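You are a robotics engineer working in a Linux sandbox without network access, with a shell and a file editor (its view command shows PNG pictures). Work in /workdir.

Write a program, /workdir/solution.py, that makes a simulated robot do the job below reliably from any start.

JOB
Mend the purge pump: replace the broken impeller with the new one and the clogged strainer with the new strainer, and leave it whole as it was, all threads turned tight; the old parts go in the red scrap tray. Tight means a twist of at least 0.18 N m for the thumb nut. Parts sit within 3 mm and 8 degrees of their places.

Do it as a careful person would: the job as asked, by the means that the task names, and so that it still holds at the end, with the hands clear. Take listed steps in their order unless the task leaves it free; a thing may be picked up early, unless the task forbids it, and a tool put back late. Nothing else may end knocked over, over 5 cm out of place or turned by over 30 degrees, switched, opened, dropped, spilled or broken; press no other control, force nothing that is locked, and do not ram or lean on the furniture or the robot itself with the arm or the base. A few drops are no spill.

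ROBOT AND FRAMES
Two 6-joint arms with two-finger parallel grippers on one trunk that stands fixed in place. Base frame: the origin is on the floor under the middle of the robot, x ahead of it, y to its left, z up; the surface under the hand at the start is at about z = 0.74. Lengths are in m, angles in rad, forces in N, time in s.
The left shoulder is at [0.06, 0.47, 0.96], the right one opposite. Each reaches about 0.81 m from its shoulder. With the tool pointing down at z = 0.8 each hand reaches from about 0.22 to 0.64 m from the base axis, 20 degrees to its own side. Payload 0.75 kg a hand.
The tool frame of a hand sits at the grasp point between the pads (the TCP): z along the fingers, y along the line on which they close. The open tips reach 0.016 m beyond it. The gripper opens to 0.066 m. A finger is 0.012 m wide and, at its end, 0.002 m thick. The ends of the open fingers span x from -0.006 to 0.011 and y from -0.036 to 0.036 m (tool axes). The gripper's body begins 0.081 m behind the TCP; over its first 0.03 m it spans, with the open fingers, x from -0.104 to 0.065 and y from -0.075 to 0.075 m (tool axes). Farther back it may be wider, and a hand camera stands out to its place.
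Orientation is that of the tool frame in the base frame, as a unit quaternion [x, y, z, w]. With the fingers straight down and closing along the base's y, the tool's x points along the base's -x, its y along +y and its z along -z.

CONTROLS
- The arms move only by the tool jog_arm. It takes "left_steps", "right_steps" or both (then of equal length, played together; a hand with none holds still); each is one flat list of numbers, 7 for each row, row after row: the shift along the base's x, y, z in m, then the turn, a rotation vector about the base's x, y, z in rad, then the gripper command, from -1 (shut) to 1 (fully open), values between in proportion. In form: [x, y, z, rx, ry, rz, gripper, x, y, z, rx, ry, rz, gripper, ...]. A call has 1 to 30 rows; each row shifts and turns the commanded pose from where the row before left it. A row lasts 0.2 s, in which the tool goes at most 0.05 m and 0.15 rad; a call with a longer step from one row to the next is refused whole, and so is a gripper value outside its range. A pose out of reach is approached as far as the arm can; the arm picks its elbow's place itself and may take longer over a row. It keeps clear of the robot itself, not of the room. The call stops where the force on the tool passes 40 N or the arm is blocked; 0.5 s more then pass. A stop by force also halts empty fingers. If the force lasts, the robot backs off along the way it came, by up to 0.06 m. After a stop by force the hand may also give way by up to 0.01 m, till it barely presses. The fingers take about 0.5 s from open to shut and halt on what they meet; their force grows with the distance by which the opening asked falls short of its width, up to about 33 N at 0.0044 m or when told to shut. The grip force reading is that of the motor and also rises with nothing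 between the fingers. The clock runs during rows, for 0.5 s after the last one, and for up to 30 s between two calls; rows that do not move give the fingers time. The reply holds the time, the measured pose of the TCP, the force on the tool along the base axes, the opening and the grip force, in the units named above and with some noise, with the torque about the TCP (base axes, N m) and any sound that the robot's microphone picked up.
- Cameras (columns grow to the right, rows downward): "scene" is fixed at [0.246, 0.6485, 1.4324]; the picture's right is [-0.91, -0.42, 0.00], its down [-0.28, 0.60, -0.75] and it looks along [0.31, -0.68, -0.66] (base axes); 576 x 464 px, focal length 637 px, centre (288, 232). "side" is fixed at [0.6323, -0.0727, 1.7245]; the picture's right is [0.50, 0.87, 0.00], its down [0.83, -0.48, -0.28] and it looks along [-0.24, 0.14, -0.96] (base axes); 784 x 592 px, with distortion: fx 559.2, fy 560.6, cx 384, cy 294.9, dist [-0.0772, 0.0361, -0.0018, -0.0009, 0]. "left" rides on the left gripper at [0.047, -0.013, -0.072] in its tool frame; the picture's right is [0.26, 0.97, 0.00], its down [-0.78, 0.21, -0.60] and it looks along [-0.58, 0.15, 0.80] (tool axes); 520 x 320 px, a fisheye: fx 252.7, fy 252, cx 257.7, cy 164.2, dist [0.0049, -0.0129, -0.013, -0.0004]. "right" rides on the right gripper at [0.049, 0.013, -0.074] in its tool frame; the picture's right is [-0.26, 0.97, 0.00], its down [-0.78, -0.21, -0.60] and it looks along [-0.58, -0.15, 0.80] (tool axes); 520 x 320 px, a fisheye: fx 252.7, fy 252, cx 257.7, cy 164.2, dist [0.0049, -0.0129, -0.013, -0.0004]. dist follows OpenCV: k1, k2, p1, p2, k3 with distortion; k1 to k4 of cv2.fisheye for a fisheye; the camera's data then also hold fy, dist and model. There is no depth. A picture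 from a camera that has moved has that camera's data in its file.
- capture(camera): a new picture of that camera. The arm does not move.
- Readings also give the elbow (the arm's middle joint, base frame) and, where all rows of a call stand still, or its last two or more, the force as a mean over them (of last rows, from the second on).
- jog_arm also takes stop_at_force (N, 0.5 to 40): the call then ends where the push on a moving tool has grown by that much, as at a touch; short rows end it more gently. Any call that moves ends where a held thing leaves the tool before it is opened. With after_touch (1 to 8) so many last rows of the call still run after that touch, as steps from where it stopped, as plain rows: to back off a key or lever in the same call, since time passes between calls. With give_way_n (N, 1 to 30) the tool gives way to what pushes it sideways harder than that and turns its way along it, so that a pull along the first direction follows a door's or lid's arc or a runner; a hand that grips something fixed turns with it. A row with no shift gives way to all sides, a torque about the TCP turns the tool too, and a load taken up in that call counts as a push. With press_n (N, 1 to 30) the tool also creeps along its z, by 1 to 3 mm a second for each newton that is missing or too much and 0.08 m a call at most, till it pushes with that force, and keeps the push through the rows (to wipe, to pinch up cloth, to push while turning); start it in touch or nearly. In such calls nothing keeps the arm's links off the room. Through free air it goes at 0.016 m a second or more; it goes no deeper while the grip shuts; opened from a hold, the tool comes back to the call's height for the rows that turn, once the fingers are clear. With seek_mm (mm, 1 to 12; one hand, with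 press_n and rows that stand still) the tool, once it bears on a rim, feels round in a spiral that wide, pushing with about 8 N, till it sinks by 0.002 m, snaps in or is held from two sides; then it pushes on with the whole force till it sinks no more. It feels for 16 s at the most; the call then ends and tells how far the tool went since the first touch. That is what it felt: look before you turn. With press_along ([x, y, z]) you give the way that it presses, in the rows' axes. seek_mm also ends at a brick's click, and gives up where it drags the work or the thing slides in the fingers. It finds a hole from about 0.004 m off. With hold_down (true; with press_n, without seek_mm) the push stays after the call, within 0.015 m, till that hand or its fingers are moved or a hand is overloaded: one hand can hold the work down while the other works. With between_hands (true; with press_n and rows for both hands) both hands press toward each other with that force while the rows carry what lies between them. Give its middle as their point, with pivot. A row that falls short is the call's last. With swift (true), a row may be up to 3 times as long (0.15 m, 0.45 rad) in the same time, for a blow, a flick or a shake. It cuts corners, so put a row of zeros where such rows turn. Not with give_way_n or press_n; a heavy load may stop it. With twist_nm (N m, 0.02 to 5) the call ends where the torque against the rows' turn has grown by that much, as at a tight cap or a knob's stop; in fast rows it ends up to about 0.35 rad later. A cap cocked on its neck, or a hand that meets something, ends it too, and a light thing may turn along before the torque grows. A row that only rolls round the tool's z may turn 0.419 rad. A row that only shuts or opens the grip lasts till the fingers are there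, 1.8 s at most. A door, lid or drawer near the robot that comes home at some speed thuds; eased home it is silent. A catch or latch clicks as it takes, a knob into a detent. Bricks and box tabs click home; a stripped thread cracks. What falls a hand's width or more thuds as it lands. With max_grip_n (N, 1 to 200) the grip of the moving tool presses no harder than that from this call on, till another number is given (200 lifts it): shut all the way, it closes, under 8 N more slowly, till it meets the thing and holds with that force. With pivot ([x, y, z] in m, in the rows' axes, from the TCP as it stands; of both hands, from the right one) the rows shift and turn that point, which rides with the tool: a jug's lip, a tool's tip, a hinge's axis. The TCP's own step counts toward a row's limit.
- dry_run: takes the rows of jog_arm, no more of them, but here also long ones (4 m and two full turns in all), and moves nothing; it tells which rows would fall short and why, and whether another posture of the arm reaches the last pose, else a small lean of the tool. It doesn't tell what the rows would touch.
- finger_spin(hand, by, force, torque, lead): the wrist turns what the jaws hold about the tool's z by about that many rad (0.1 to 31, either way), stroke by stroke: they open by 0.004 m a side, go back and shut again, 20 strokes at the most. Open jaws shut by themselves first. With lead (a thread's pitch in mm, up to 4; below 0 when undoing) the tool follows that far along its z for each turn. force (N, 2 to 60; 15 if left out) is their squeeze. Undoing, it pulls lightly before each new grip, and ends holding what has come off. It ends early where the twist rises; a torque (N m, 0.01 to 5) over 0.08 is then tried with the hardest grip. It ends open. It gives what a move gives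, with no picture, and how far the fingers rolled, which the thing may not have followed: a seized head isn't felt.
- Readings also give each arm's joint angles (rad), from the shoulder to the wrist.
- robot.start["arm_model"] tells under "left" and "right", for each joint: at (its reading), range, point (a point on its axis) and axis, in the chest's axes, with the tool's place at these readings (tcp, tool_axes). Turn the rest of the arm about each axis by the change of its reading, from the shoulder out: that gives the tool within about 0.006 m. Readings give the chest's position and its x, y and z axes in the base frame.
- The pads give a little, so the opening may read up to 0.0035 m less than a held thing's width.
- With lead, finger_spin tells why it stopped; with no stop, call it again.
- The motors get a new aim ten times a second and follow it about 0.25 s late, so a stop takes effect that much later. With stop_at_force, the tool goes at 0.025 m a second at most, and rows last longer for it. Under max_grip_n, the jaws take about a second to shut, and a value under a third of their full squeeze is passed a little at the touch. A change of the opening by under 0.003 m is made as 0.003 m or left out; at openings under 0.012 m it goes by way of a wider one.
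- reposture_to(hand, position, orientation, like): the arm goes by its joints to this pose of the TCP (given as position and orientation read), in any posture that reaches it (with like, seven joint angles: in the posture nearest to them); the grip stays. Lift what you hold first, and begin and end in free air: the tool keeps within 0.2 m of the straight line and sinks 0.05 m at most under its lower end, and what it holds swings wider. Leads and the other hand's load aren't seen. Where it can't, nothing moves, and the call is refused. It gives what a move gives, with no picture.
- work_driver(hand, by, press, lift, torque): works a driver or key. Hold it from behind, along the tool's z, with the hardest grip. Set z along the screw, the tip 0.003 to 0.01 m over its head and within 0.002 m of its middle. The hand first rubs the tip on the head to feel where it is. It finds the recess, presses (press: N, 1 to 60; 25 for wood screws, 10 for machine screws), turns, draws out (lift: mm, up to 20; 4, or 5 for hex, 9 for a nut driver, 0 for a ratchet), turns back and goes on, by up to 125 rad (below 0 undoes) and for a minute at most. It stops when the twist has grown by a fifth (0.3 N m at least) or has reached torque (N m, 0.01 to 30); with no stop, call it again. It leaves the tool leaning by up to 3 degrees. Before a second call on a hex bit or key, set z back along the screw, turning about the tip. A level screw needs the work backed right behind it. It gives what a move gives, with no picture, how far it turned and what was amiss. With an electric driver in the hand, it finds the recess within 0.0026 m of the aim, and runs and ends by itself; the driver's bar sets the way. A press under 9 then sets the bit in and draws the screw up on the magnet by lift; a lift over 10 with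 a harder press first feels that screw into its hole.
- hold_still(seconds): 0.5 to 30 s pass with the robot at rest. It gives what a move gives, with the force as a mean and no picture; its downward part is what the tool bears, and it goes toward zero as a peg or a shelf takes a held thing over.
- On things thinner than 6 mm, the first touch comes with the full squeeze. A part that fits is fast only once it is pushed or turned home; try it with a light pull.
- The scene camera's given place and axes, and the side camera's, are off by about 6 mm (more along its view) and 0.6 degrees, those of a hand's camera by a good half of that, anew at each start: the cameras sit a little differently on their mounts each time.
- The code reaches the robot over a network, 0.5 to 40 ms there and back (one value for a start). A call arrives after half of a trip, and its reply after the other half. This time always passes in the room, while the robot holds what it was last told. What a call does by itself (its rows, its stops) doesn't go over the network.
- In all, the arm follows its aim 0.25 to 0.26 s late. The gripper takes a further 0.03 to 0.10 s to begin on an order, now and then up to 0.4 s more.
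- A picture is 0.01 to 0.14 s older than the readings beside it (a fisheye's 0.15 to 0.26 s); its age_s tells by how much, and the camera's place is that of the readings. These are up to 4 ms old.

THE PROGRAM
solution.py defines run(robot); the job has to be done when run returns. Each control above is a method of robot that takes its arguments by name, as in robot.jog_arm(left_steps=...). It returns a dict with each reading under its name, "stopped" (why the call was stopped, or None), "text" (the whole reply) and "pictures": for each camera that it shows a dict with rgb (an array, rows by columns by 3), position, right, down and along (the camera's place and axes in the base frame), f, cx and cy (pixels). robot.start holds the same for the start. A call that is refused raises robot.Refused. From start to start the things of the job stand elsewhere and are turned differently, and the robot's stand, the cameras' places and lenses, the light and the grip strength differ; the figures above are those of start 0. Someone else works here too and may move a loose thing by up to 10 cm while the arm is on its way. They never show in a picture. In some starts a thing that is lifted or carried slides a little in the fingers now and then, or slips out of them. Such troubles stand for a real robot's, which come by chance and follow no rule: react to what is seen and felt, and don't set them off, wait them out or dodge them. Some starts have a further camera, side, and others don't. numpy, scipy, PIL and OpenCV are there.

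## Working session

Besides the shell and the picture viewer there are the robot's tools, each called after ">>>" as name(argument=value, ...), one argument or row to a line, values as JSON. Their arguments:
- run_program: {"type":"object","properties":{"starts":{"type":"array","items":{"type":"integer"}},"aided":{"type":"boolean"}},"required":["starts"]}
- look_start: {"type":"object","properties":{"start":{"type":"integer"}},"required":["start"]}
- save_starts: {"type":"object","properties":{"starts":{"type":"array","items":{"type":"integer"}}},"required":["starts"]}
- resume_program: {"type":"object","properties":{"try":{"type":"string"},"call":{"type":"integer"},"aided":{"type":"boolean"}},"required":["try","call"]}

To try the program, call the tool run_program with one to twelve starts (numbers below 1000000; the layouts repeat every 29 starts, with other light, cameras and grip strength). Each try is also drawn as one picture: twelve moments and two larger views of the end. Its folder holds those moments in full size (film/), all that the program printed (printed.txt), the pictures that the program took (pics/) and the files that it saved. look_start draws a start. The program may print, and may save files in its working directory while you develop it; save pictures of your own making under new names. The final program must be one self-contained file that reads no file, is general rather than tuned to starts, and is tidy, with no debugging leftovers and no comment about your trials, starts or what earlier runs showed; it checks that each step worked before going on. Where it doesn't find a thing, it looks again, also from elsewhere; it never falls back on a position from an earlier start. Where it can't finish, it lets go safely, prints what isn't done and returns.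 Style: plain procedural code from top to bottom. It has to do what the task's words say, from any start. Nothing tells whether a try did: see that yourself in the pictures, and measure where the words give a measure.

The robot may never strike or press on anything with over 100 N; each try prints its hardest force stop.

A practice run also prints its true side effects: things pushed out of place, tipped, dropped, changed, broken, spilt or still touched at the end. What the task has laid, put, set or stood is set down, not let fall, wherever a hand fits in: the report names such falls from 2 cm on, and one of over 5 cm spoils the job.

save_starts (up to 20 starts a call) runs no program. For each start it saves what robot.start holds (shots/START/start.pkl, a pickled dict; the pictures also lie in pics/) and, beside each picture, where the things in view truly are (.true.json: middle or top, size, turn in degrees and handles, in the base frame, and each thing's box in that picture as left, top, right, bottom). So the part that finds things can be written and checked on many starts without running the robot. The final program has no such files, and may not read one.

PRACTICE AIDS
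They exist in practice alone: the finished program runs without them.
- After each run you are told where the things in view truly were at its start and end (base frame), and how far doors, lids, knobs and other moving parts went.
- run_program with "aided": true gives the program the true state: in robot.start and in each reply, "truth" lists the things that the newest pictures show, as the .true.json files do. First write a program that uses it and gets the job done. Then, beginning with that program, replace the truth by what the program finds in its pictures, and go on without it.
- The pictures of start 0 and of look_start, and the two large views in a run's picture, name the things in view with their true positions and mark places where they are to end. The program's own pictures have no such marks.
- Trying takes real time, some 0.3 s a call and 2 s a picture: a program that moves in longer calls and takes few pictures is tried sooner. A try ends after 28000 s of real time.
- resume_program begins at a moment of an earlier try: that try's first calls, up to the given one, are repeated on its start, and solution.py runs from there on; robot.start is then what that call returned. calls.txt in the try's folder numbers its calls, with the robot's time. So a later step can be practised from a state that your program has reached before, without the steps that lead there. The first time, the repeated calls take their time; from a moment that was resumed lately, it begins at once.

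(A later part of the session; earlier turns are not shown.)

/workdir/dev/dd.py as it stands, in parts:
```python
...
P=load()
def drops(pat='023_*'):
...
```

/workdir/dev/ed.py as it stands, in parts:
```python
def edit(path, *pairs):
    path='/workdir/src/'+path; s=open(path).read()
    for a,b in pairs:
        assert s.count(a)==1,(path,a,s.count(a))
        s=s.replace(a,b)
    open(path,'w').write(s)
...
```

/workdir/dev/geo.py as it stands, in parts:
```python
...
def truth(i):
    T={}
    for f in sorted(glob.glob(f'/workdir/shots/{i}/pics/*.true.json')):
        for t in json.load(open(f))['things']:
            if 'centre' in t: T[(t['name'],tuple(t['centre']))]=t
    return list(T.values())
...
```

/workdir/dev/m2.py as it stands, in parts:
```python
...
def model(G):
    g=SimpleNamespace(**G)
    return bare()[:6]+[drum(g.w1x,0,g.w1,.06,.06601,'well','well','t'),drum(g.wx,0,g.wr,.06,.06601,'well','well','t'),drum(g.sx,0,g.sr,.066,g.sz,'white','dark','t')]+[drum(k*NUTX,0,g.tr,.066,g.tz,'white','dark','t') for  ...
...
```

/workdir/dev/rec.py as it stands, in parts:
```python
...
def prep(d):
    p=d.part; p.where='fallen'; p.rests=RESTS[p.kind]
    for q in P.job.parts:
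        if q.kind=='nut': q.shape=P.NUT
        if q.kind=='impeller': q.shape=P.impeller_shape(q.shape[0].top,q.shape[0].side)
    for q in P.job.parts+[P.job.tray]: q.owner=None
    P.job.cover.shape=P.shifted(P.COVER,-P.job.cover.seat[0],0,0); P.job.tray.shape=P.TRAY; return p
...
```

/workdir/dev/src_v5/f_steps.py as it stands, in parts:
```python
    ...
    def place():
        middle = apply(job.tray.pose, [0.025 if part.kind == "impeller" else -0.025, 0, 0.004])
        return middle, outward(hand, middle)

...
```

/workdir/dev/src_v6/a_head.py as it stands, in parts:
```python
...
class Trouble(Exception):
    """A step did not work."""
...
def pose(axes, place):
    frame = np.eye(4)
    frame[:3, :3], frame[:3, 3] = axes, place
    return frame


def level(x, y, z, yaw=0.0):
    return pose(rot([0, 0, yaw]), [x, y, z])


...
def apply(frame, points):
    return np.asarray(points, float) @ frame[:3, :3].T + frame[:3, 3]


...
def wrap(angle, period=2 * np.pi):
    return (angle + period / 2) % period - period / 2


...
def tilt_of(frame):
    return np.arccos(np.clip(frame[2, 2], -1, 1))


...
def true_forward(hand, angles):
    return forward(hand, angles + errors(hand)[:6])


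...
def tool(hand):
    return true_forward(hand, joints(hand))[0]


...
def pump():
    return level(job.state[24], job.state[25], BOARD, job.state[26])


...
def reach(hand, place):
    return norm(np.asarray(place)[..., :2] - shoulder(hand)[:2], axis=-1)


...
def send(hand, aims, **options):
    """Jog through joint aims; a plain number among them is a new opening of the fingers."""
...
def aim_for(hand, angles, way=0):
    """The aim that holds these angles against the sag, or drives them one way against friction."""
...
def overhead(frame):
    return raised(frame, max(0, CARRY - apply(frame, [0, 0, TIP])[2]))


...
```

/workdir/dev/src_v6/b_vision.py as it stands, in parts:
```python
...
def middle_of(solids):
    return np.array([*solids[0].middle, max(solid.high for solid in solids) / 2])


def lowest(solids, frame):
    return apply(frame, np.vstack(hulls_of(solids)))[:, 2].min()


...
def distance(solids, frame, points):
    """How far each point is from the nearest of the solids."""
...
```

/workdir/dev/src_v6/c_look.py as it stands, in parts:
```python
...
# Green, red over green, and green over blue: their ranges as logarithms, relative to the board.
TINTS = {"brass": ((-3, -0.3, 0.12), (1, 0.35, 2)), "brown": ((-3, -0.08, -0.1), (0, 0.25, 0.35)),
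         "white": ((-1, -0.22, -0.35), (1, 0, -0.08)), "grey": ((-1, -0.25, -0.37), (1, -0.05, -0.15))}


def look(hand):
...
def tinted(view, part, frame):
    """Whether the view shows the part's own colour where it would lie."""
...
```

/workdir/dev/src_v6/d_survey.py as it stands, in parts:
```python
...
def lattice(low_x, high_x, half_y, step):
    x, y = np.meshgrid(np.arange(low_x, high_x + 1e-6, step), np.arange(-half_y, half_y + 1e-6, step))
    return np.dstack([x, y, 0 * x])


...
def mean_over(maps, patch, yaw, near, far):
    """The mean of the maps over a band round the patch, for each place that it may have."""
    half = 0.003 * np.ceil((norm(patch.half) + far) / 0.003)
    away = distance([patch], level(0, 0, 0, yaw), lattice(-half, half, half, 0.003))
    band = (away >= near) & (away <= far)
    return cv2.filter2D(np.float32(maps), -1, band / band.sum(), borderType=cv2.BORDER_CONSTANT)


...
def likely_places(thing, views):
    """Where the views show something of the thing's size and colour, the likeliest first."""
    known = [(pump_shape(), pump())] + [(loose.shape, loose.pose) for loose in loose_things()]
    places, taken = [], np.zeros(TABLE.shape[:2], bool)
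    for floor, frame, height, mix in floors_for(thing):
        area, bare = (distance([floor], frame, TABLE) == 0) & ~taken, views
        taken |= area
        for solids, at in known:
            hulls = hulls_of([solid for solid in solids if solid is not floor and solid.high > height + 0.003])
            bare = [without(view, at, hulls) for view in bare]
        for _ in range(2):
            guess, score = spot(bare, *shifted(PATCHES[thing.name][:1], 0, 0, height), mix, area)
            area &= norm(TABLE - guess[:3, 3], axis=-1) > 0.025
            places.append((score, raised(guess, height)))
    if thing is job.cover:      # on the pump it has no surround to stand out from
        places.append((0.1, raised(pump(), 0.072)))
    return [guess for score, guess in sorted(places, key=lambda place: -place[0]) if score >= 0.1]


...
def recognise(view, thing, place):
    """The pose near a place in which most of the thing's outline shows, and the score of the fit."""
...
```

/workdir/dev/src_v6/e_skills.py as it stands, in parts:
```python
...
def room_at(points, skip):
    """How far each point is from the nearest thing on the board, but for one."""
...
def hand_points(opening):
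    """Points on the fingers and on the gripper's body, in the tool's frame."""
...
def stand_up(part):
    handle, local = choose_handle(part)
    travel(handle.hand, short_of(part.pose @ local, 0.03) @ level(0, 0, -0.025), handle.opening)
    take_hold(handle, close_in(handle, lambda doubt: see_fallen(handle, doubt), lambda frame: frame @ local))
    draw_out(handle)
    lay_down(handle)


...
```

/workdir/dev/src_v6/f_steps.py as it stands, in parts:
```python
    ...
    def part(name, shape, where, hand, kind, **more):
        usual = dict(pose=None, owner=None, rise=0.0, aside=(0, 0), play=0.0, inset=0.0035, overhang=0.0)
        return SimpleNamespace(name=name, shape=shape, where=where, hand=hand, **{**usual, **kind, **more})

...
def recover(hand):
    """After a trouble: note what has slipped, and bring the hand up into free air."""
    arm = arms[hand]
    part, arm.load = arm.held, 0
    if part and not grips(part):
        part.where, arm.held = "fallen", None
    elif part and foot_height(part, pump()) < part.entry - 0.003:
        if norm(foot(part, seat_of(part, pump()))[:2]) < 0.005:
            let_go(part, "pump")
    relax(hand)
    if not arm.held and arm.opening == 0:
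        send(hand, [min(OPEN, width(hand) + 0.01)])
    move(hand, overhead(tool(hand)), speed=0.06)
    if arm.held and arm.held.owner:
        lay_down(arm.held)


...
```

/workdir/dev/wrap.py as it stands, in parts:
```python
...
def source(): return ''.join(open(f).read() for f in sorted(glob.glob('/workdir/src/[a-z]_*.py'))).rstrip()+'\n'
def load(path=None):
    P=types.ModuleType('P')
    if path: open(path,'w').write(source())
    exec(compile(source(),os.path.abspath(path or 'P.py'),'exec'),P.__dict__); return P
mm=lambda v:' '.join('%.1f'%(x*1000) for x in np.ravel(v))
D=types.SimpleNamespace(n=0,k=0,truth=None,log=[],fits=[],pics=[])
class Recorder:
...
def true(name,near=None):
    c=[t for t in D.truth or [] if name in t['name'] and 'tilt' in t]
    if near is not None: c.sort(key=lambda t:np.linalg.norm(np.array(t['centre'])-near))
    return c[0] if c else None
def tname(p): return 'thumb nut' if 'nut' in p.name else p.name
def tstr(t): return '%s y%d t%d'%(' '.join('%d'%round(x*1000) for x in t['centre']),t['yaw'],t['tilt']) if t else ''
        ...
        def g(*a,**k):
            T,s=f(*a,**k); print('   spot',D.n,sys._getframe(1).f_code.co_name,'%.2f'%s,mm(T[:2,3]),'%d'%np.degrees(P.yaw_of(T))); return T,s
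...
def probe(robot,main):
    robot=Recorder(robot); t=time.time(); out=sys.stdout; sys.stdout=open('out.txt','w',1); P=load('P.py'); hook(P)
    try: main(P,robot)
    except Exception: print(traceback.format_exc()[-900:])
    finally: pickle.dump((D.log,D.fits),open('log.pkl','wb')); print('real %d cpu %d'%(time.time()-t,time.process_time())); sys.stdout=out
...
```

```bash
cd /workdir && cat dev/ed.py && python3 - <<'E'
import sys; sys.path.insert(0,'dev')
from ed import *
edit('c_look.py',('''TINTS = {"brass": ((-3, -0.3, 0.12), (1, 0.35, 2)), "brown": ((-3, -0.08, -0.1), (0, 0.25, 0.35)),
         "white": ((-1, -0.22, -0.35), (1, 0, -0.08)), "grey": ((-1, -0.25, -0.37), (1, -0.05, -0.15))}''',
'''TINTS = {"brass": ((-3, -0.3, 0.12), (1, 0.35, 2)),
         "brown": ((-3, -0.08, -0.1), (-0.35, 0.25, 0.35)),
         "white": ((-0.55, -0.22, -0.35), (1, 0, -0.12)),
         "grey": ((-1, -0.25, -0.37), (1, -0.05, -0.15))}'''))
edit('d_survey.py',('lattice(-half, half, half, 0.003))\n    band','lattice(-half, half, half, 0.003) + [0, 0, patch.low])\n    band'),
('''    return [guess for score, guess in sorted(places, key=lambda place: -place[0]) if score >= 0.1]''',
'''    places = [place for place in places if place[0] >= 0.1]
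    if thing.where == "fallen":
        places = [(score / (0.2 + norm(gap(guess, thing.pose)[:2])), guess) for score, guess in places]
    return [guess for score, guess in sorted(places, key=lambda place: -place[0])]'''))
edit('f_steps.py',('part.where, arm.held = "fallen", None','part.where, part.pose, arm.held = "fallen", tool(hand) @ arm.hold, None'))
E
cat > dev/rec3.py <<'E'
from rec import *
import copy
tag=sys.argv[1]
class Stub:
    Refused=KeyError
    def jog_arm(s,**kw):
        h=[k for k in kw if k.endswith('_steps')][0][:-6]; a=P.arms[h]; q=a.aim.copy()
        for _ in range(5): q=q+a.aim-P.aim_for(h,q)
        r=dict(P.job.reply); J=np.array(r[h+'_joint angles']); J[P.JOINTS]=q*a.model.sign; r[h+'_joint angles']=J; r[h+'_width']=a.opening or s.w; r['stopped']=None; r['text']=''; return r
fo=P.follow; LOG=[]
def follow(h,path,press=False): LOG.extend((h,np.array(q),P.arms[h].opening or P.job.robot.w) for q in path); fo(h,path,press)
P.follow=follow; P.see_fallen=lambda p,d:p.pose; P.look=lambda h:None; P.see_loose=lambda h,p,d:p.pose; P.note=lambda *a:None
ch=P.choose_handle
def choose(p):
    t=time.time(); h,l=ch(p); P.job.robot.w=h.width; g=p.pose@l; D.h=h
    print('   handle',h.hand,'w%.0f'%(h.width*1000),'depth',h.depth,'tool tilt %.2f'%(np.pi-P.tilt_of(g)),'y.z %.2f'%g[2,1],'%.0fs'%(time.time()-t),end=' '); return h,l
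P.choose_handle=choose
lg=P.let_go
def let_go(p,w): T=P.tool(p.hand)@P.arms[p.hand].hold; print('release tilt %.2f low %.1f at %s'%(P.tilt_of(T),1000*(P.lowest(p.shape,T)-P.BOARD),mm(T[:2,3])),end=' '); lg(p,w)
P.let_go=let_go
f=f'/tmp/poses{tag}.pkl'; PO=pickle.load(open(f,'rb')) if os.path.exists(f) else {}; PL=pickle.load(open(f'/tmp/places{tag}.pkl','rb'))
for d in drops(tag+'_*'):
    if not d.near: continue
    p=prep(d); P.job.robot=Stub(); P.job.robot.w=0
    if d.id not in PO:
        good=[g for g in PL[tag+d.id] if np.linalg.norm(g[:2,3]-d.c[:2])<.03]
        PO[d.id]=P.recognise(d.near[0],p,good[0] if good else P.level(*d.c[:2],P.BOARD+.066*(d.c[2]>.8),np.radians(d.truth['yaw'])))[0]
    log=pickle.load(open(f'/workdir/runs/{tag}_start{d.id.split(".")[0]}/state_1.pkl','rb')); P.job.reply=log[0]['reply']
    for h in P.HANDS: P.arms[h].aim=log[1][h].aim; P.arms[h].parked=False; P.arms[h].held=None
    p.pose=PO[d.id]; LOG.clear()
    print('%-5s %-16s t%-3d at %s z%d'%(d.id,d.name,d.truth['tilt'],mm(d.c[:2]),d.c[2]*1000),'in pump',np.round(P.apply(P.inv(P.pump()),d.c)*1000)[:2],'tray %d'%(1000*P.distance(P.TRAY,P.job.tray.pose,d.c)),p.hand,'%.2f'%P.reach(p.hand,d.c))
    try: P.stand_up(p)
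    except P.Trouble as e: print('TROUBLE',e)
    if LOG:
        Q=np.array([q for h,q,o in LOG]); room=[min(P.room_at(x:=P.apply(P.true_forward(h,q)[0],P.hand_points(o)),P.job.tray).min(),x[:,2].min()-P.BOARD) for h,q,o in LOG]
        print('\n   J5 %.2f..%.2f J4 %.2f roll %.2f elbow %.2f room %.1f'%(Q[:,4].min(),Q[:,4].max(),np.abs(Q[:,3]).max(),np.abs(Q[:,5]).max(),Q[:,2].min(),1000*min(room)),p.where)
pickle.dump(PO,open(f,'wb'))
E
cd dev; (python3 rec3.py 024 > /tmp/r24.txt 2>&1 & python3 rec3.py 023 > /tmp/r23.txt 2>&1; wait); cat /tmp/r23.txt /tmp/r24.txt
```

```text
def edit(path, *pairs):
    path='/workdir/src/'+path; s=open(path).read()
    for a,b in pairs:
        assert s.count(a)==1,(path,a,s.count(a))
        s=s.replace(a,b)
    open(path,'w').write(s)
def between(path,a,b=None):
    s=open('/workdir/src/'+path).read(); i=s.index(a); return s[i:(s.index(b,i) if b else None)]
0.1   left nut         t180 at 318.0 281.0 z758 in pump [-278.   38.] tray 399 left 0.32
   handle left w25 depth 0.001 tool tilt 0.49 y.z 0.00 1s release tilt 1.90 low 3.3 at 347.2 186.3 
   J5 0.60..1.40 J4 1.23 roll 2.32 elbow 1.64 room 1.6 fallen
0.2   right nut        t0   at 508.0 -215.0 z758 in pump [252.  41.] tray 39 right 0.52
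   handle right w25 depth 0.0 tool tilt 0.01 y.z -0.00 1s release tilt 0.00 low 4.7 at 440.0 -251.1 
   J5 0.85..1.38 J4 0.04 roll 0.80 elbow 1.14 room 1.3 board
0.3   right nut        t180 at 403.0 -295.0 z758 in pump [290. -85.] tray 169 right 0.39
   handle right w25 depth 0.001 tool tilt 0.58 y.z -0.00 1s release tilt 1.80 low 3.3 at 407.9 -265.2 
   J5 0.79..1.60 J4 1.28 roll 2.33 elbow 1.46 room 2.1 fallen
1.1   left nut         t180 at 463.0 298.0 z758 in pump [-146.  273.] tray 389 left 0.44
   handle left w25 depth 0.001 tool tilt 0.49 y.z -0.00 1s release tilt 1.90 low 3.6 at 458.9 341.7 
   J5 0.52..1.38 J4 1.20 roll 2.32 elbow 1.54 room 2.0 fallen
1.2   right nut        t180 at 300.0 -164.0 z758 in pump [  75. -164.] tray 146 right 0.39
   handle right w25 depth 0.001 tool tilt 0.48 y.z 0.00 1s release tilt 1.90 low 4.1 at 333.6 -132.0 
   J5 0.88..1.56 J4 1.11 roll 2.21 elbow 1.49 room 1.5 fallen
1.3   cover            t0   at 369.0 3.0 z826 in pump [3. 1.] tray 133 left 0.56
   handle left w26 depth 0.0 tool tilt 0.01 y.z -0.00 0s release tilt 0.02 low 2.5 at 324.0 274.7 
   J5 0.59..1.39 J4 0.05 roll 1.72 elbow 1.04 room 1.3 board
10.1  left nut         t180 at 494.0 233.0 z758 in pump [-220.  102.] tray 375 left 0.49
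   handle left w25 depth 0.001 tool tilt 0.49 y.z -0.00 1s release tilt 1.90 low 2.8 at 331.3 221.2 
   J5 0.89..1.93 J4 1.13 roll 2.43 elbow 0.65 room 2.4 fallen
10.2  right nut        t90  at 329.0 -22.0 z762 in pump [  6. -99.] tray 170 right 0.52
   handle right w25 depth 0.005 tool tilt 0.10 y.z -0.00 1s release tilt 0.92 low 4.3 at 400.6 -186.8 
   J5 0.93..1.42 J4 1.08 roll 2.24 elbow 1.06 room 2.4 fallen
11.1  left nut         t0   at 385.0 62.0 z838 in pump [-64.  -1.] tray 268 left 0.52
   handle left w25 depth 0.005 tool tilt 0.05 y.z 0.01 1s release tilt 0.02 low 5.4 at 472.4 229.2 
   J5 0.77..1.39 J4 0.06 roll 1.97 elbow 1.10 room 1.7 board
11.2  left nut         t180 at 451.0 181.0 z758 in pump [-154.  102.] tray 371 left 0.49
   handle left w25 depth 0.001 tool tilt 0.48 y.z -0.00 1s release tilt 1.90 low 3.7 at 311.4 153.1 
   J5 0.99..1.94 J4 0.94 roll 2.36 elbow 0.66 room 0.8 fallen
11.3  right nut        t0   at 430.0 -62.0 z838 in pump [67. -3.] tray 146 right 0.55
   handle right w25 depth 0.005 tool tilt 0.02 y.z 0.00 1s release tilt 0.01 low 7.0 at 482.7 -141.6 
   J5 0.98..1.54 J4 0.05 roll 1.76 elbow 0.81 room 1.3 board
11.4  right nut        t90  at 392.0 -164.0 z762 in pump [149. -72.] tray 59 right 0.45
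   handle right w25 depth 0.005 tool tilt 0.79 y.z -0.00 1s release tilt 0.19 low 5.6 at 418.1 -193.9 
   J5 0.57..1.64 J4 1.92 roll 2.55 elbow 1.24 room 0.0 fallen
12.1  left nut         t180 at 420.0 194.0 z758 in pump [-160.   44.] tray 283 left 0.45
   handle left w25 depth 0.001 tool tilt 0.58 y.z -0.01 1s release tilt 1.81 low 4.7 at 500.1 362.0 
   J5 0.88..2.10 J4 0.93 roll 2.26 elbow 0.66 room 2.9 fallen
12.2  right nut        t0   at 405.0 -37.0 z838 in pump [65. -2.] tray 84 right 0.55
   handle right w25 depth 0.0 tool tilt 0.03 y.z 0.00 1s release tilt 0.02 low 3.6 at 285.1 -155.4 
   J5 0.74..1.54 J4 0.03 roll 1.20 elbow 0.81 room 0.8 board
12.3  right nut        t47  at 304.0 -153.0 z760 in pump [ 166. -118.] tray 93 right 0.40
   handle right w25 depth 0.005 tool tilt 0.02 y.z 0.00 1s release tilt 0.04 low 3.6 at 321.5 -146.0 
   J5 0.79..1.36 J4 1.09 roll 2.33 elbow 1.71 room 0.0 board
2.1   left nut         t180 at 466.0 187.0 z758 in pump [-230.  178.] tray 231 left 0.49
   handle left w25 depth 0.001 tool tilt 0.58 y.z -0.01 1s release tilt 1.81 low 3.4 at 315.0 169.0 
   J5 0.95..1.74 J4 0.98 roll 2.38 elbow 0.88 room 0.8 fallen
2.2   right nut        t0   at 368.0 -143.0 z838 in pump [65. -2.] tray 122 right 0.45
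   handle right w25 depth 0.005 tool tilt 0.05 y.z 0.00 1s release tilt 0.02 low 6.9 at 536.6 -235.4 
   J5 0.96..1.35 J4 0.09 roll 1.03 elbow 1.20 room 1.4 board
2.3   right nut        t90  at 531.0 -321.0 z762 in pump [279. 109.] tray 143 right 0.49
   handle right w25 depth 0.005 tool tilt 0.29 y.z -0.00 1s release tilt 0.68 low 3.2 at 316.5 -230.5 
   J5 0.54..1.44 J4 0.60 roll 0.82 elbow 1.29 room 3.7 fallen
4.1   left nut         t90  at 523.0 336.0 z762 in pump [-350.   89.] tray 476 left 0.48
   handle left w25 depth 0.005 tool tilt 0.69 y.z -0.00 0s release tilt 0.14 low 3.7 at 440.8 261.8 
   J5 0.69..2.00 J4 1.45 roll 2.30 elbow 0.65 room 2.6 fallen
4.2   right nut        t90  at 556.0 -82.0 z762 in pump [ 63. 160.] tray 57 right 0.63
   handle right w25 depth 0.001 tool tilt 0.65 y.z -0.26 0s release tilt 0.38 low 5.5 at 298.1 -84.4 
   J5 0.86..1.85 J4 0.71 roll 1.95 elbow 0.65 room 0.0 fallen
5.1   left nut         t180 at 370.0 361.0 z758 in pump [-308.  -45.] tray 457 left 0.33
   handle left w25 depth 0.001 tool tilt 0.57 y.z -0.00 1s release tilt 1.81 low 2.8 at 308.0 206.0 
   J5 0.87..1.61 J4 1.03 roll 2.46 elbow 1.63 room 1.6 fallen
5.2   right nut        t90  at 356.0 -217.0 z762 in pump [266.  -0.] tray 86 right 0.39
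   handle right w25 depth 0.001 tool tilt 0.73 y.z 0.26 0s release tilt 0.29 low 4.5 at 321.0 -204.0 
   J5 0.63..1.69 J4 1.58 roll 2.12 elbow 1.45 room 2.3 fallen
5.3   cover            t130 at 253.0 64.0 z763 in pump [  -4. -131.] tray 247 left 0.45
   handle left w26 depth 0.0 tool tilt 0.04 y.z 0.04 0s release tilt 0.01 low 5.3 at 479.9 301.9 
   J5 0.89..1.35 J4 0.05 roll 0.72 elbow 1.52 room 0.0 board
7.1   left nut         t47  at 351.0 213.0 z760 in pump [-178.  -57.] tray 316 left 0.39
   handle left w25 depth 0.005 tool tilt 0.14 y.z -0.00 1s release tilt 0.09 low 2.5 at 316.9 311.1 
   J5 0.83..1.53 J4 0.46 roll 2.41 elbow 1.70 room 0.5 board
7.2   right nut        t90  at 299.0 -123.0 z762 in pump [159. -95.] tray 143 right 0.42
   handle right w25 depth 0.001 tool tilt 0.39 y.z -0.26 0s release tilt 0.53 low 4.0 at 339.8 -133.8 
   J5 0.77..1.38 J4 1.15 roll 2.29 elbow 1.51 room 4.2 fallen
7.3   cover            t180 at 295.0 -30.0 z760 in pump [  67. -101.] tray 159 left 0.55
   handle left w26 depth 0.0 tool tilt 0.03 y.z -0.00 0s release tilt 0.01 low 5.1 at 506.8 275.0 
   J5 0.25..1.56 J4 0.25 roll 1.95 elbow 0.65 room 0.0 board
9.1   left nut         t90  at 384.0 94.0 z762 in pump [-108.    7.] tray 306 left 0.50
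   handle left w25 depth 0.005 tool tilt 0.00 y.z -0.00 0s release tilt 0.82 low 3.8 at 355.2 163.7 
   J5 0.76..1.33 J4 1.17 roll 2.29 elbow 1.27 room 2.3 fallen
9.2   right nut        t180 at 460.0 -196.0 z758 in pump [190.  -5.] tray 33 right 0.48
   handle right w25 depth 0.001 tool tilt 0.49 y.z -0.00 1s release tilt 1.90 low 4.3 at 326.4 -128.1 
   J5 1.01..1.62 J4 0.89 roll 2.25 elbow 1.04 room 2.4 fallen
9.3   cover            t0   at 413.0 -12.0 z826 in pump [1. 4.] tray 204 right 0.58
   handle right w34 depth 0.0 tool tilt 0.01 y.z -0.00 0s release tilt 0.02 low 3.5 at 377.8 -263.9 
   J5 0.72..1.48 J4 0.04 roll 0.56 elbow 0.80 room 0.0 board
0.1   broken impeller  t129 at 320.0 29.0 z771 in pump [-41. -49.] tray 196 right 0.56
   handle right w41 depth 0.001 tool tilt 0.49 y.z -0.37 1s release tilt 1.46 low 4.3 at 371.0 -231.6 
   J5 1.17..1.60 J4 0.59 roll 0.82 elbow 0.65 room 1.1 fallen
0.2   clogged strainer t49  at 393.0 -19.0 z822 in pump [29.  3.] tray 121 right 0.56
   handle right w23 depth 0.005 tool tilt 0.10 y.z 0.09 1s release tilt 0.12 low 3.5 at 334.9 -160.6 
   J5 0.84..1.56 J4 1.21 roll 2.30 elbow 0.73 room 2.3 fallen
0.3   new impeller     t0   at 519.0 51.0 z762 in pump [  7. 145.] tray 102 left 0.62
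   handle left w13 depth 0.0 tool tilt 0.31 y.z -0.01 1s release tilt 0.00 low 5.9 at 439.9 209.0 
   J5 1.06..1.57 J4 0.31 roll 2.29 elbow 0.66 room 1.1 board
0.4   new impeller     t0   at 449.0 219.0 z762 in pump [-175.  138.] tray 283 left 0.46
   handle left w13 depth 0.0 tool tilt 0.01 y.z -0.00 1s release tilt 0.00 low 5.4 at 440.0 209.0 
   J5 0.90..1.38 J4 0.04 roll 0.29 elbow 1.48 room 0.0 board
10.1  broken impeller  t0   at 542.0 95.0 z762 in pump [-80. 127.] tray 234 right 0.74
   handle left w13 depth 0.0 tool tilt 0.30 y.z -0.01 0s release tilt 0.01 low 6.1 at 313.2 87.4 
   J5 1.13..1.59 J4 0.29 roll 2.25 elbow 0.65 room 11.0 fallen
10.3  new impeller     t0   at 510.0 262.0 z762 in pump [-249.  116.] tray 401 left 0.50
   handle left w13 depth 0.0 tool tilt 0.01 y.z 0.00 1s release tilt 0.00 low 6.3 at 512.9 267.0 
   J5 1.02..1.39 J4 0.05 roll 0.20 elbow 1.27 room 0.0 board
10.4  new strainer     t0   at 419.0 -42.0 z829 in pump [ 41. -12.] tray 119 left 0.63
   handle left w23 depth 0.0 tool tilt 0.30 y.z -0.02 1s release tilt 0.02 low 5.0 at 372.7 176.9 
   J5 1.13..1.59 J4 0.21 roll 2.55 elbow 0.65 room 0.7 board
11.1  clogged strainer t86  at 410.0 4.0 z826 in pump [-1.  3.] tray 204 right 0.59
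   handle right w23 depth 0.001 tool tilt 0.26 y.z 0.25 0s release tilt 0.63 low 4.4 at 285.0 -107.1 
   J5 1.10..1.61 J4 0.87 roll 2.34 elbow 0.64 room 0.0 fallen
11.2  broken impeller  t0   at 399.0 21.0 z816 in pump [-20.  -2.] tray 220 right 0.60
   handle right w13 depth 0.0 tool tilt 0.21 y.z 0.06 1s release tilt 0.01 low 6.0 at 412.8 -150.9 
   J5 1.10..1.61 J4 0.25 roll 2.29 elbow 0.64 room 0.9 board
11.3  broken impeller  t0   at 419.0 48.0 z828 in pump [-39.  26.] tray 245 right 0.63
   handle right w13 depth 0.0 tool tilt 0.43 y.z -0.00 1s release tilt 0.02 low 4.3 at 413.0 -151.5 
   J5 0.34..1.61 J4 0.37 roll 0.51 elbow 0.64 room 2.1 board
2.1   broken impeller  t8   at 337.0 -73.0 z831 in pump [ -9. -11.] tray 148 right 0.48
   handle right w13 depth 0.0 tool tilt 0.01 y.z 0.01 1s release tilt 0.01 low 7.0 at 519.9 -235.2 
   J5 1.13..1.51 J4 0.12 roll 0.99 elbow 1.03 room 0.8 board
2.3   new impeller     t0   at 330.0 174.0 z762 in pump [-251.   41.] tray 260 left 0.40
   handle left w13 depth 0.0 tool tilt 0.02 y.z -0.00 1s release tilt 0.00 low 4.0 at 330.0 175.0 
   J5 0.74..1.39 J4 0.04 roll 0.28 elbow 1.66 room 0.9 board
2.4   new impeller     t0   at 335.0 180.0 z762 in pump [-255.   48.] tray 263 left 0.40
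   handle left w13 depth 0.0 tool tilt 0.02 y.z -0.00 1s release tilt 0.00 low 4.0 at 330.0 175.0 
   J5 0.74..1.39 J4 0.04 roll 0.28 elbow 1.61 room 0.0 board
2.5   new strainer     t90  at 440.0 -6.0 z761 in pump [-49. 104.] tray 50 left 0.61
   handle left w23 depth 0.001 tool tilt 0.28 y.z -0.26 0s release tilt 0.87 low 5.5 at 340.8 118.1 
   J5 0.85..1.58 J4 0.46 roll 1.86 elbow 0.66 room 2.6 fallen
29.1  clogged strainer t10  at 373.0 12.0 z829 in pump [-1. -0.] tray 157 right 0.57
   handle right w23 depth 0.005 tool tilt 0.03 y.z 0.00 1s release tilt 0.02 low 3.3 at 359.2 -211.8 
   J5 0.51..1.60 J4 0.10 roll 0.85 elbow 0.65 room 1.8 board
29.2  new impeller     t0   at 434.0 173.0 z762 in pump [-126.  117.] tray 251 left 0.48
   handle left w13 depth 0.0 tool tilt 0.02 y.z -0.00 1s release tilt 0.00 low 5.7 at 430.0 179.0 
   J5 0.91..1.38 J4 0.04 roll 0.39 elbow 1.42 room 0.0 board
29.3  new impeller     t0   at 434.0 174.0 z762 in pump [-127.  117.] tray 252 left 0.48
   handle left w13 depth 0.0 tool tilt 0.02 y.z -0.00 1s release tilt 0.00 low 5.7 at 430.0 179.0 
   J5 0.91..1.38 J4 0.04 roll 0.39 elbow 1.42 room 0.7 board
29.4  new strainer     t180 at 418.0 -117.0 z763 in pump [136.  -8.] tray 68 right 0.50
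   handle right w23 depth 0.0 tool tilt 0.01 y.z 0.00 1s release tilt 0.00 low 5.1 at 400.0 -181.0 
   J5 0.91..1.34 J4 0.03 roll 0.23 elbow 1.22 room 1.6 board
4.1   broken impeller  t131 at 513.0 -8.0 z762 in pump [ -9. 112.] tray 133 right 0.65
   handle right w41 depth 0.001 tool tilt 0.63 y.z 0.54 0s release tilt 1.41 low 4.4 at 301.3 -92.8 
   J5 0.89..1.61 J4 1.00 roll 2.21 elbow 0.65 room 0.7 fallen
4.2   clogged strainer t180 at 419.0 -11.0 z829 in pump [ 5. 19.] tray 145 right 0.58
   handle right w23 depth 0.005 tool tilt 0.14 y.z 0.01 1s release tilt 0.01 low 6.4 at 302.4 -23.3 
   J5 0.95..1.60 J4 0.11 roll 0.68 elbow 0.65 room 0.7 board
4.3   new impeller     t0   at 325.0 25.0 z762 in pump [-20. -79.] tray 207 left 0.52
   handle left w13 depth 0.0 tool tilt 0.01 y.z -0.00 1s release tilt 0.01 low 6.2 at 512.8 267.2 
   J5 1.04..1.39 J4 0.02 roll 2.36 elbow 1.16 room 1.9 board
4.4   new impeller     t0   at 505.0 267.0 z762 in pump [-281.   72.] tray 408 left 0.49
   handle left w13 depth 0.0 tool tilt 0.01 y.z 0.00 1s release tilt 0.00 low 6.4 at 513.0 267.0 
   J5 1.02..1.39 J4 0.02 roll 0.22 elbow 1.27 room 0.0 board
4.5   new strainer     t0   at 364.0 173.0 z763 in pump [-171.  -57.] tray 325 left 0.43
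   handle left w23 depth 0.0 tool tilt 0.02 y.z -0.00 1s release tilt 0.01 low 4.7 at 382.8 177.0 
   J5 0.84..1.39 J4 0.02 roll 2.35 elbow 1.60 room 0.0 board
4.6   new strainer     t90  at 376.0 207.0 z761 in pump [-206.  -49.] tray 356 left 0.41
   handle left w23 depth 0.005 tool tilt 0.59 y.z -0.00 0s release tilt 0.23 low 3.8 at 376.9 176.2 
   J5 0.68..1.39 J4 1.25 roll 2.29 elbow 1.72 room 2.8 fallen
```

```bash
cd /workdir && cat > dev/probe_inject.py <<'E'
import sys; sys.path.insert(0,'/workdir/dev')
from wrap import *
PLANS={0:[('left nut',1),('broken impeller',1),('right nut',2)],1:[('right nut',1),('new impeller',1),('left nut',2)],
       2:[('left nut',1),('cover',1),('clogged strainer',1)],3:[('right nut',1),('new strainer',1),('cover',2)],
       4:[('cover',1),('broken impeller',1),('new impeller',1)],5:[('left nut',1),('right nut',1),('clogged strainer',1)]}
def inject(P,k):
    R=np.random.default_rng(k); plan=list(PLANS[k%len(PLANS)]); n={}; cut=[]
    th,fl,fo=P.take_hold,P.fly,P.follow
    def take_hold(p,f):
        th(p,f)
        if not p.owner: n[p.name]=n.get(p.name,0)+1
    def fly(h,g,o):
        p=P.arms[h].held
        if p and not p.owner and (p.name,n[p.name]) in plan:
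            plan.remove((p.name,n[p.name])); n[p.name]-=1
            two=P.overhead(P.tool(h))[2,3]>P.tool(h)[2,3]+.01
            cut[:]=[h,int(two and R.random()<.7)]
        fl(h,g,o)
    def follow(h,path,press=False):
        if cut and cut[0]==h:
            if cut[1]==0:
                cut.clear(); p=P.arms[h].held; fo(h,path[:max(1,int(R.random()*len(path)))])
                print('INJECT',p.name,mm((P.tool(h)@P.arms[h].hold)[:3,3])); P.send(h,[p.width+.008]); P.send(h,[0.0]); raise P.Trouble('injected')
            cut[1]-=1
        fo(h,path,press)
    P.take_hold,P.fly,P.follow=take_hold,fly,follow
def watch(P):
    ch,rc,lg=P.choose_handle,P.recognise,P.let_go
    def choose(p):
        h,l=ch(p); g=p.pose@l; print('HANDLE',D.n,h.hand,'w%.0f'%(h.width*1000),'depth',h.depth,'tool tilt %.2f'%(np.pi-P.tilt_of(g)),'y.z %.2f'%g[2,1]); return h,l
    def recognise(v,p,g):
        T,s=rc(v,p,g)
        if p.where=='fallen': print('RECOG',D.n,p.name,'%.2f'%s,P.tinted(v,p,T),'t%d'%np.degrees(P.tilt_of(T)),mm(P.apply(T,P.middle_of(p.shape))),'| true',tstr(true(tname(p),T[:3,3])))
        return T,s
    def let_go(p,w):
        if p.owner: T=P.tool(p.hand)@P.arms[p.hand].hold; print('RELEASE',D.n,'tilt %.2f low %.1f at %s'%(P.tilt_of(T),1000*(P.lowest(p.shape,T)-P.BOARD),mm(T[:2,3])))
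        lg(p,w)
    P.choose_handle,P.recognise,P.let_go=choose,recognise,let_go
def main(P,robot):
    k=int(os.getcwd().split('start')[-1]); watch(P)
    if 200<=k<300: inject(P,k)
    P.run(robot)
def run(robot): probe(robot,main)
E
cp dev/probe_inject.py solution.py; cat > dev/names.py <<'E'
import ast,sys,builtins,collections
sys.path.insert(0,'/workdir/dev'); import wrap
t=ast.parse(wrap.source()); top=set()
for n in t.body:
    if isinstance(n,(ast.FunctionDef,ast.ClassDef)): top.add(n.name)
    elif isinstance(n,(ast.Import,ast.ImportFrom)): top|={a.asname or a.name for a in n.names}
    else: top|={x.id for x in ast.walk(n) if isinstance(x,ast.Name) and isinstance(x.ctx,ast.Store)}
used={x.id for x in ast.walk(t) if isinstance(x,ast.Name) and isinstance(x.ctx,ast.Load)}
print('unused',top-used)
for n in t.body:
    if isinstance(n,ast.FunctionDef):
        loc={x.id for x in ast.walk(n) if isinstance(x,ast.Name) and isinstance(x.ctx,ast.Store)}|{x.arg for x in ast.walk(n) if isinstance(x,ast.arg)}|{x.name for x in ast.walk(n) if isinstance(x,(ast.FunctionDef,ast.ExceptHandler)) and x is not n}
        u={x.id for x in ast.walk(n) if isinstance(x,ast.Name) and isinstance(x.ctx,ast.Load)}
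        a=u-loc-top-set(dir(builtins))-{'note'}; b=loc-u-{'_'}; c=(loc&top)-{'x','y'}
        if a or b or c: print(n.name,'undefined',a,'unused',b,'shadows',c)
print([ (i+1,len(l)) for i,l in enumerate(wrap.source().split('\n')) if len(l)>105])
E
python3 dev/names.py
```

```text
unused {'run'}
hulls_of undefined set() unused set() shadows {'spot'}
cast undefined set() unused set() shadows {'flat'}
outline undefined set() unused set() shadows {'other'}
locate undefined set() unused set() shadows {'fit'}
calibrate undefined set() unused {'eye'} shadows {'fit'}
recognise undefined set() unused set() shadows {'fit'}
free_spot undefined set() unused set() shadows {'foot'}
close_in undefined set() unused set() shadows {'find'}
[(500, 109), (1007, 111), (1034, 112), (1310, 106), (1319, 107), (1343, 110), (1374, 109), (1537, 106), (1547, 107), (1630, 110)]
```

```bash
cd /workdir && cmp solution.py dev/probe_inject.py && echo same && ls runs | tail -3
```

```text
same
024_start2
024_start29
024_start4
```

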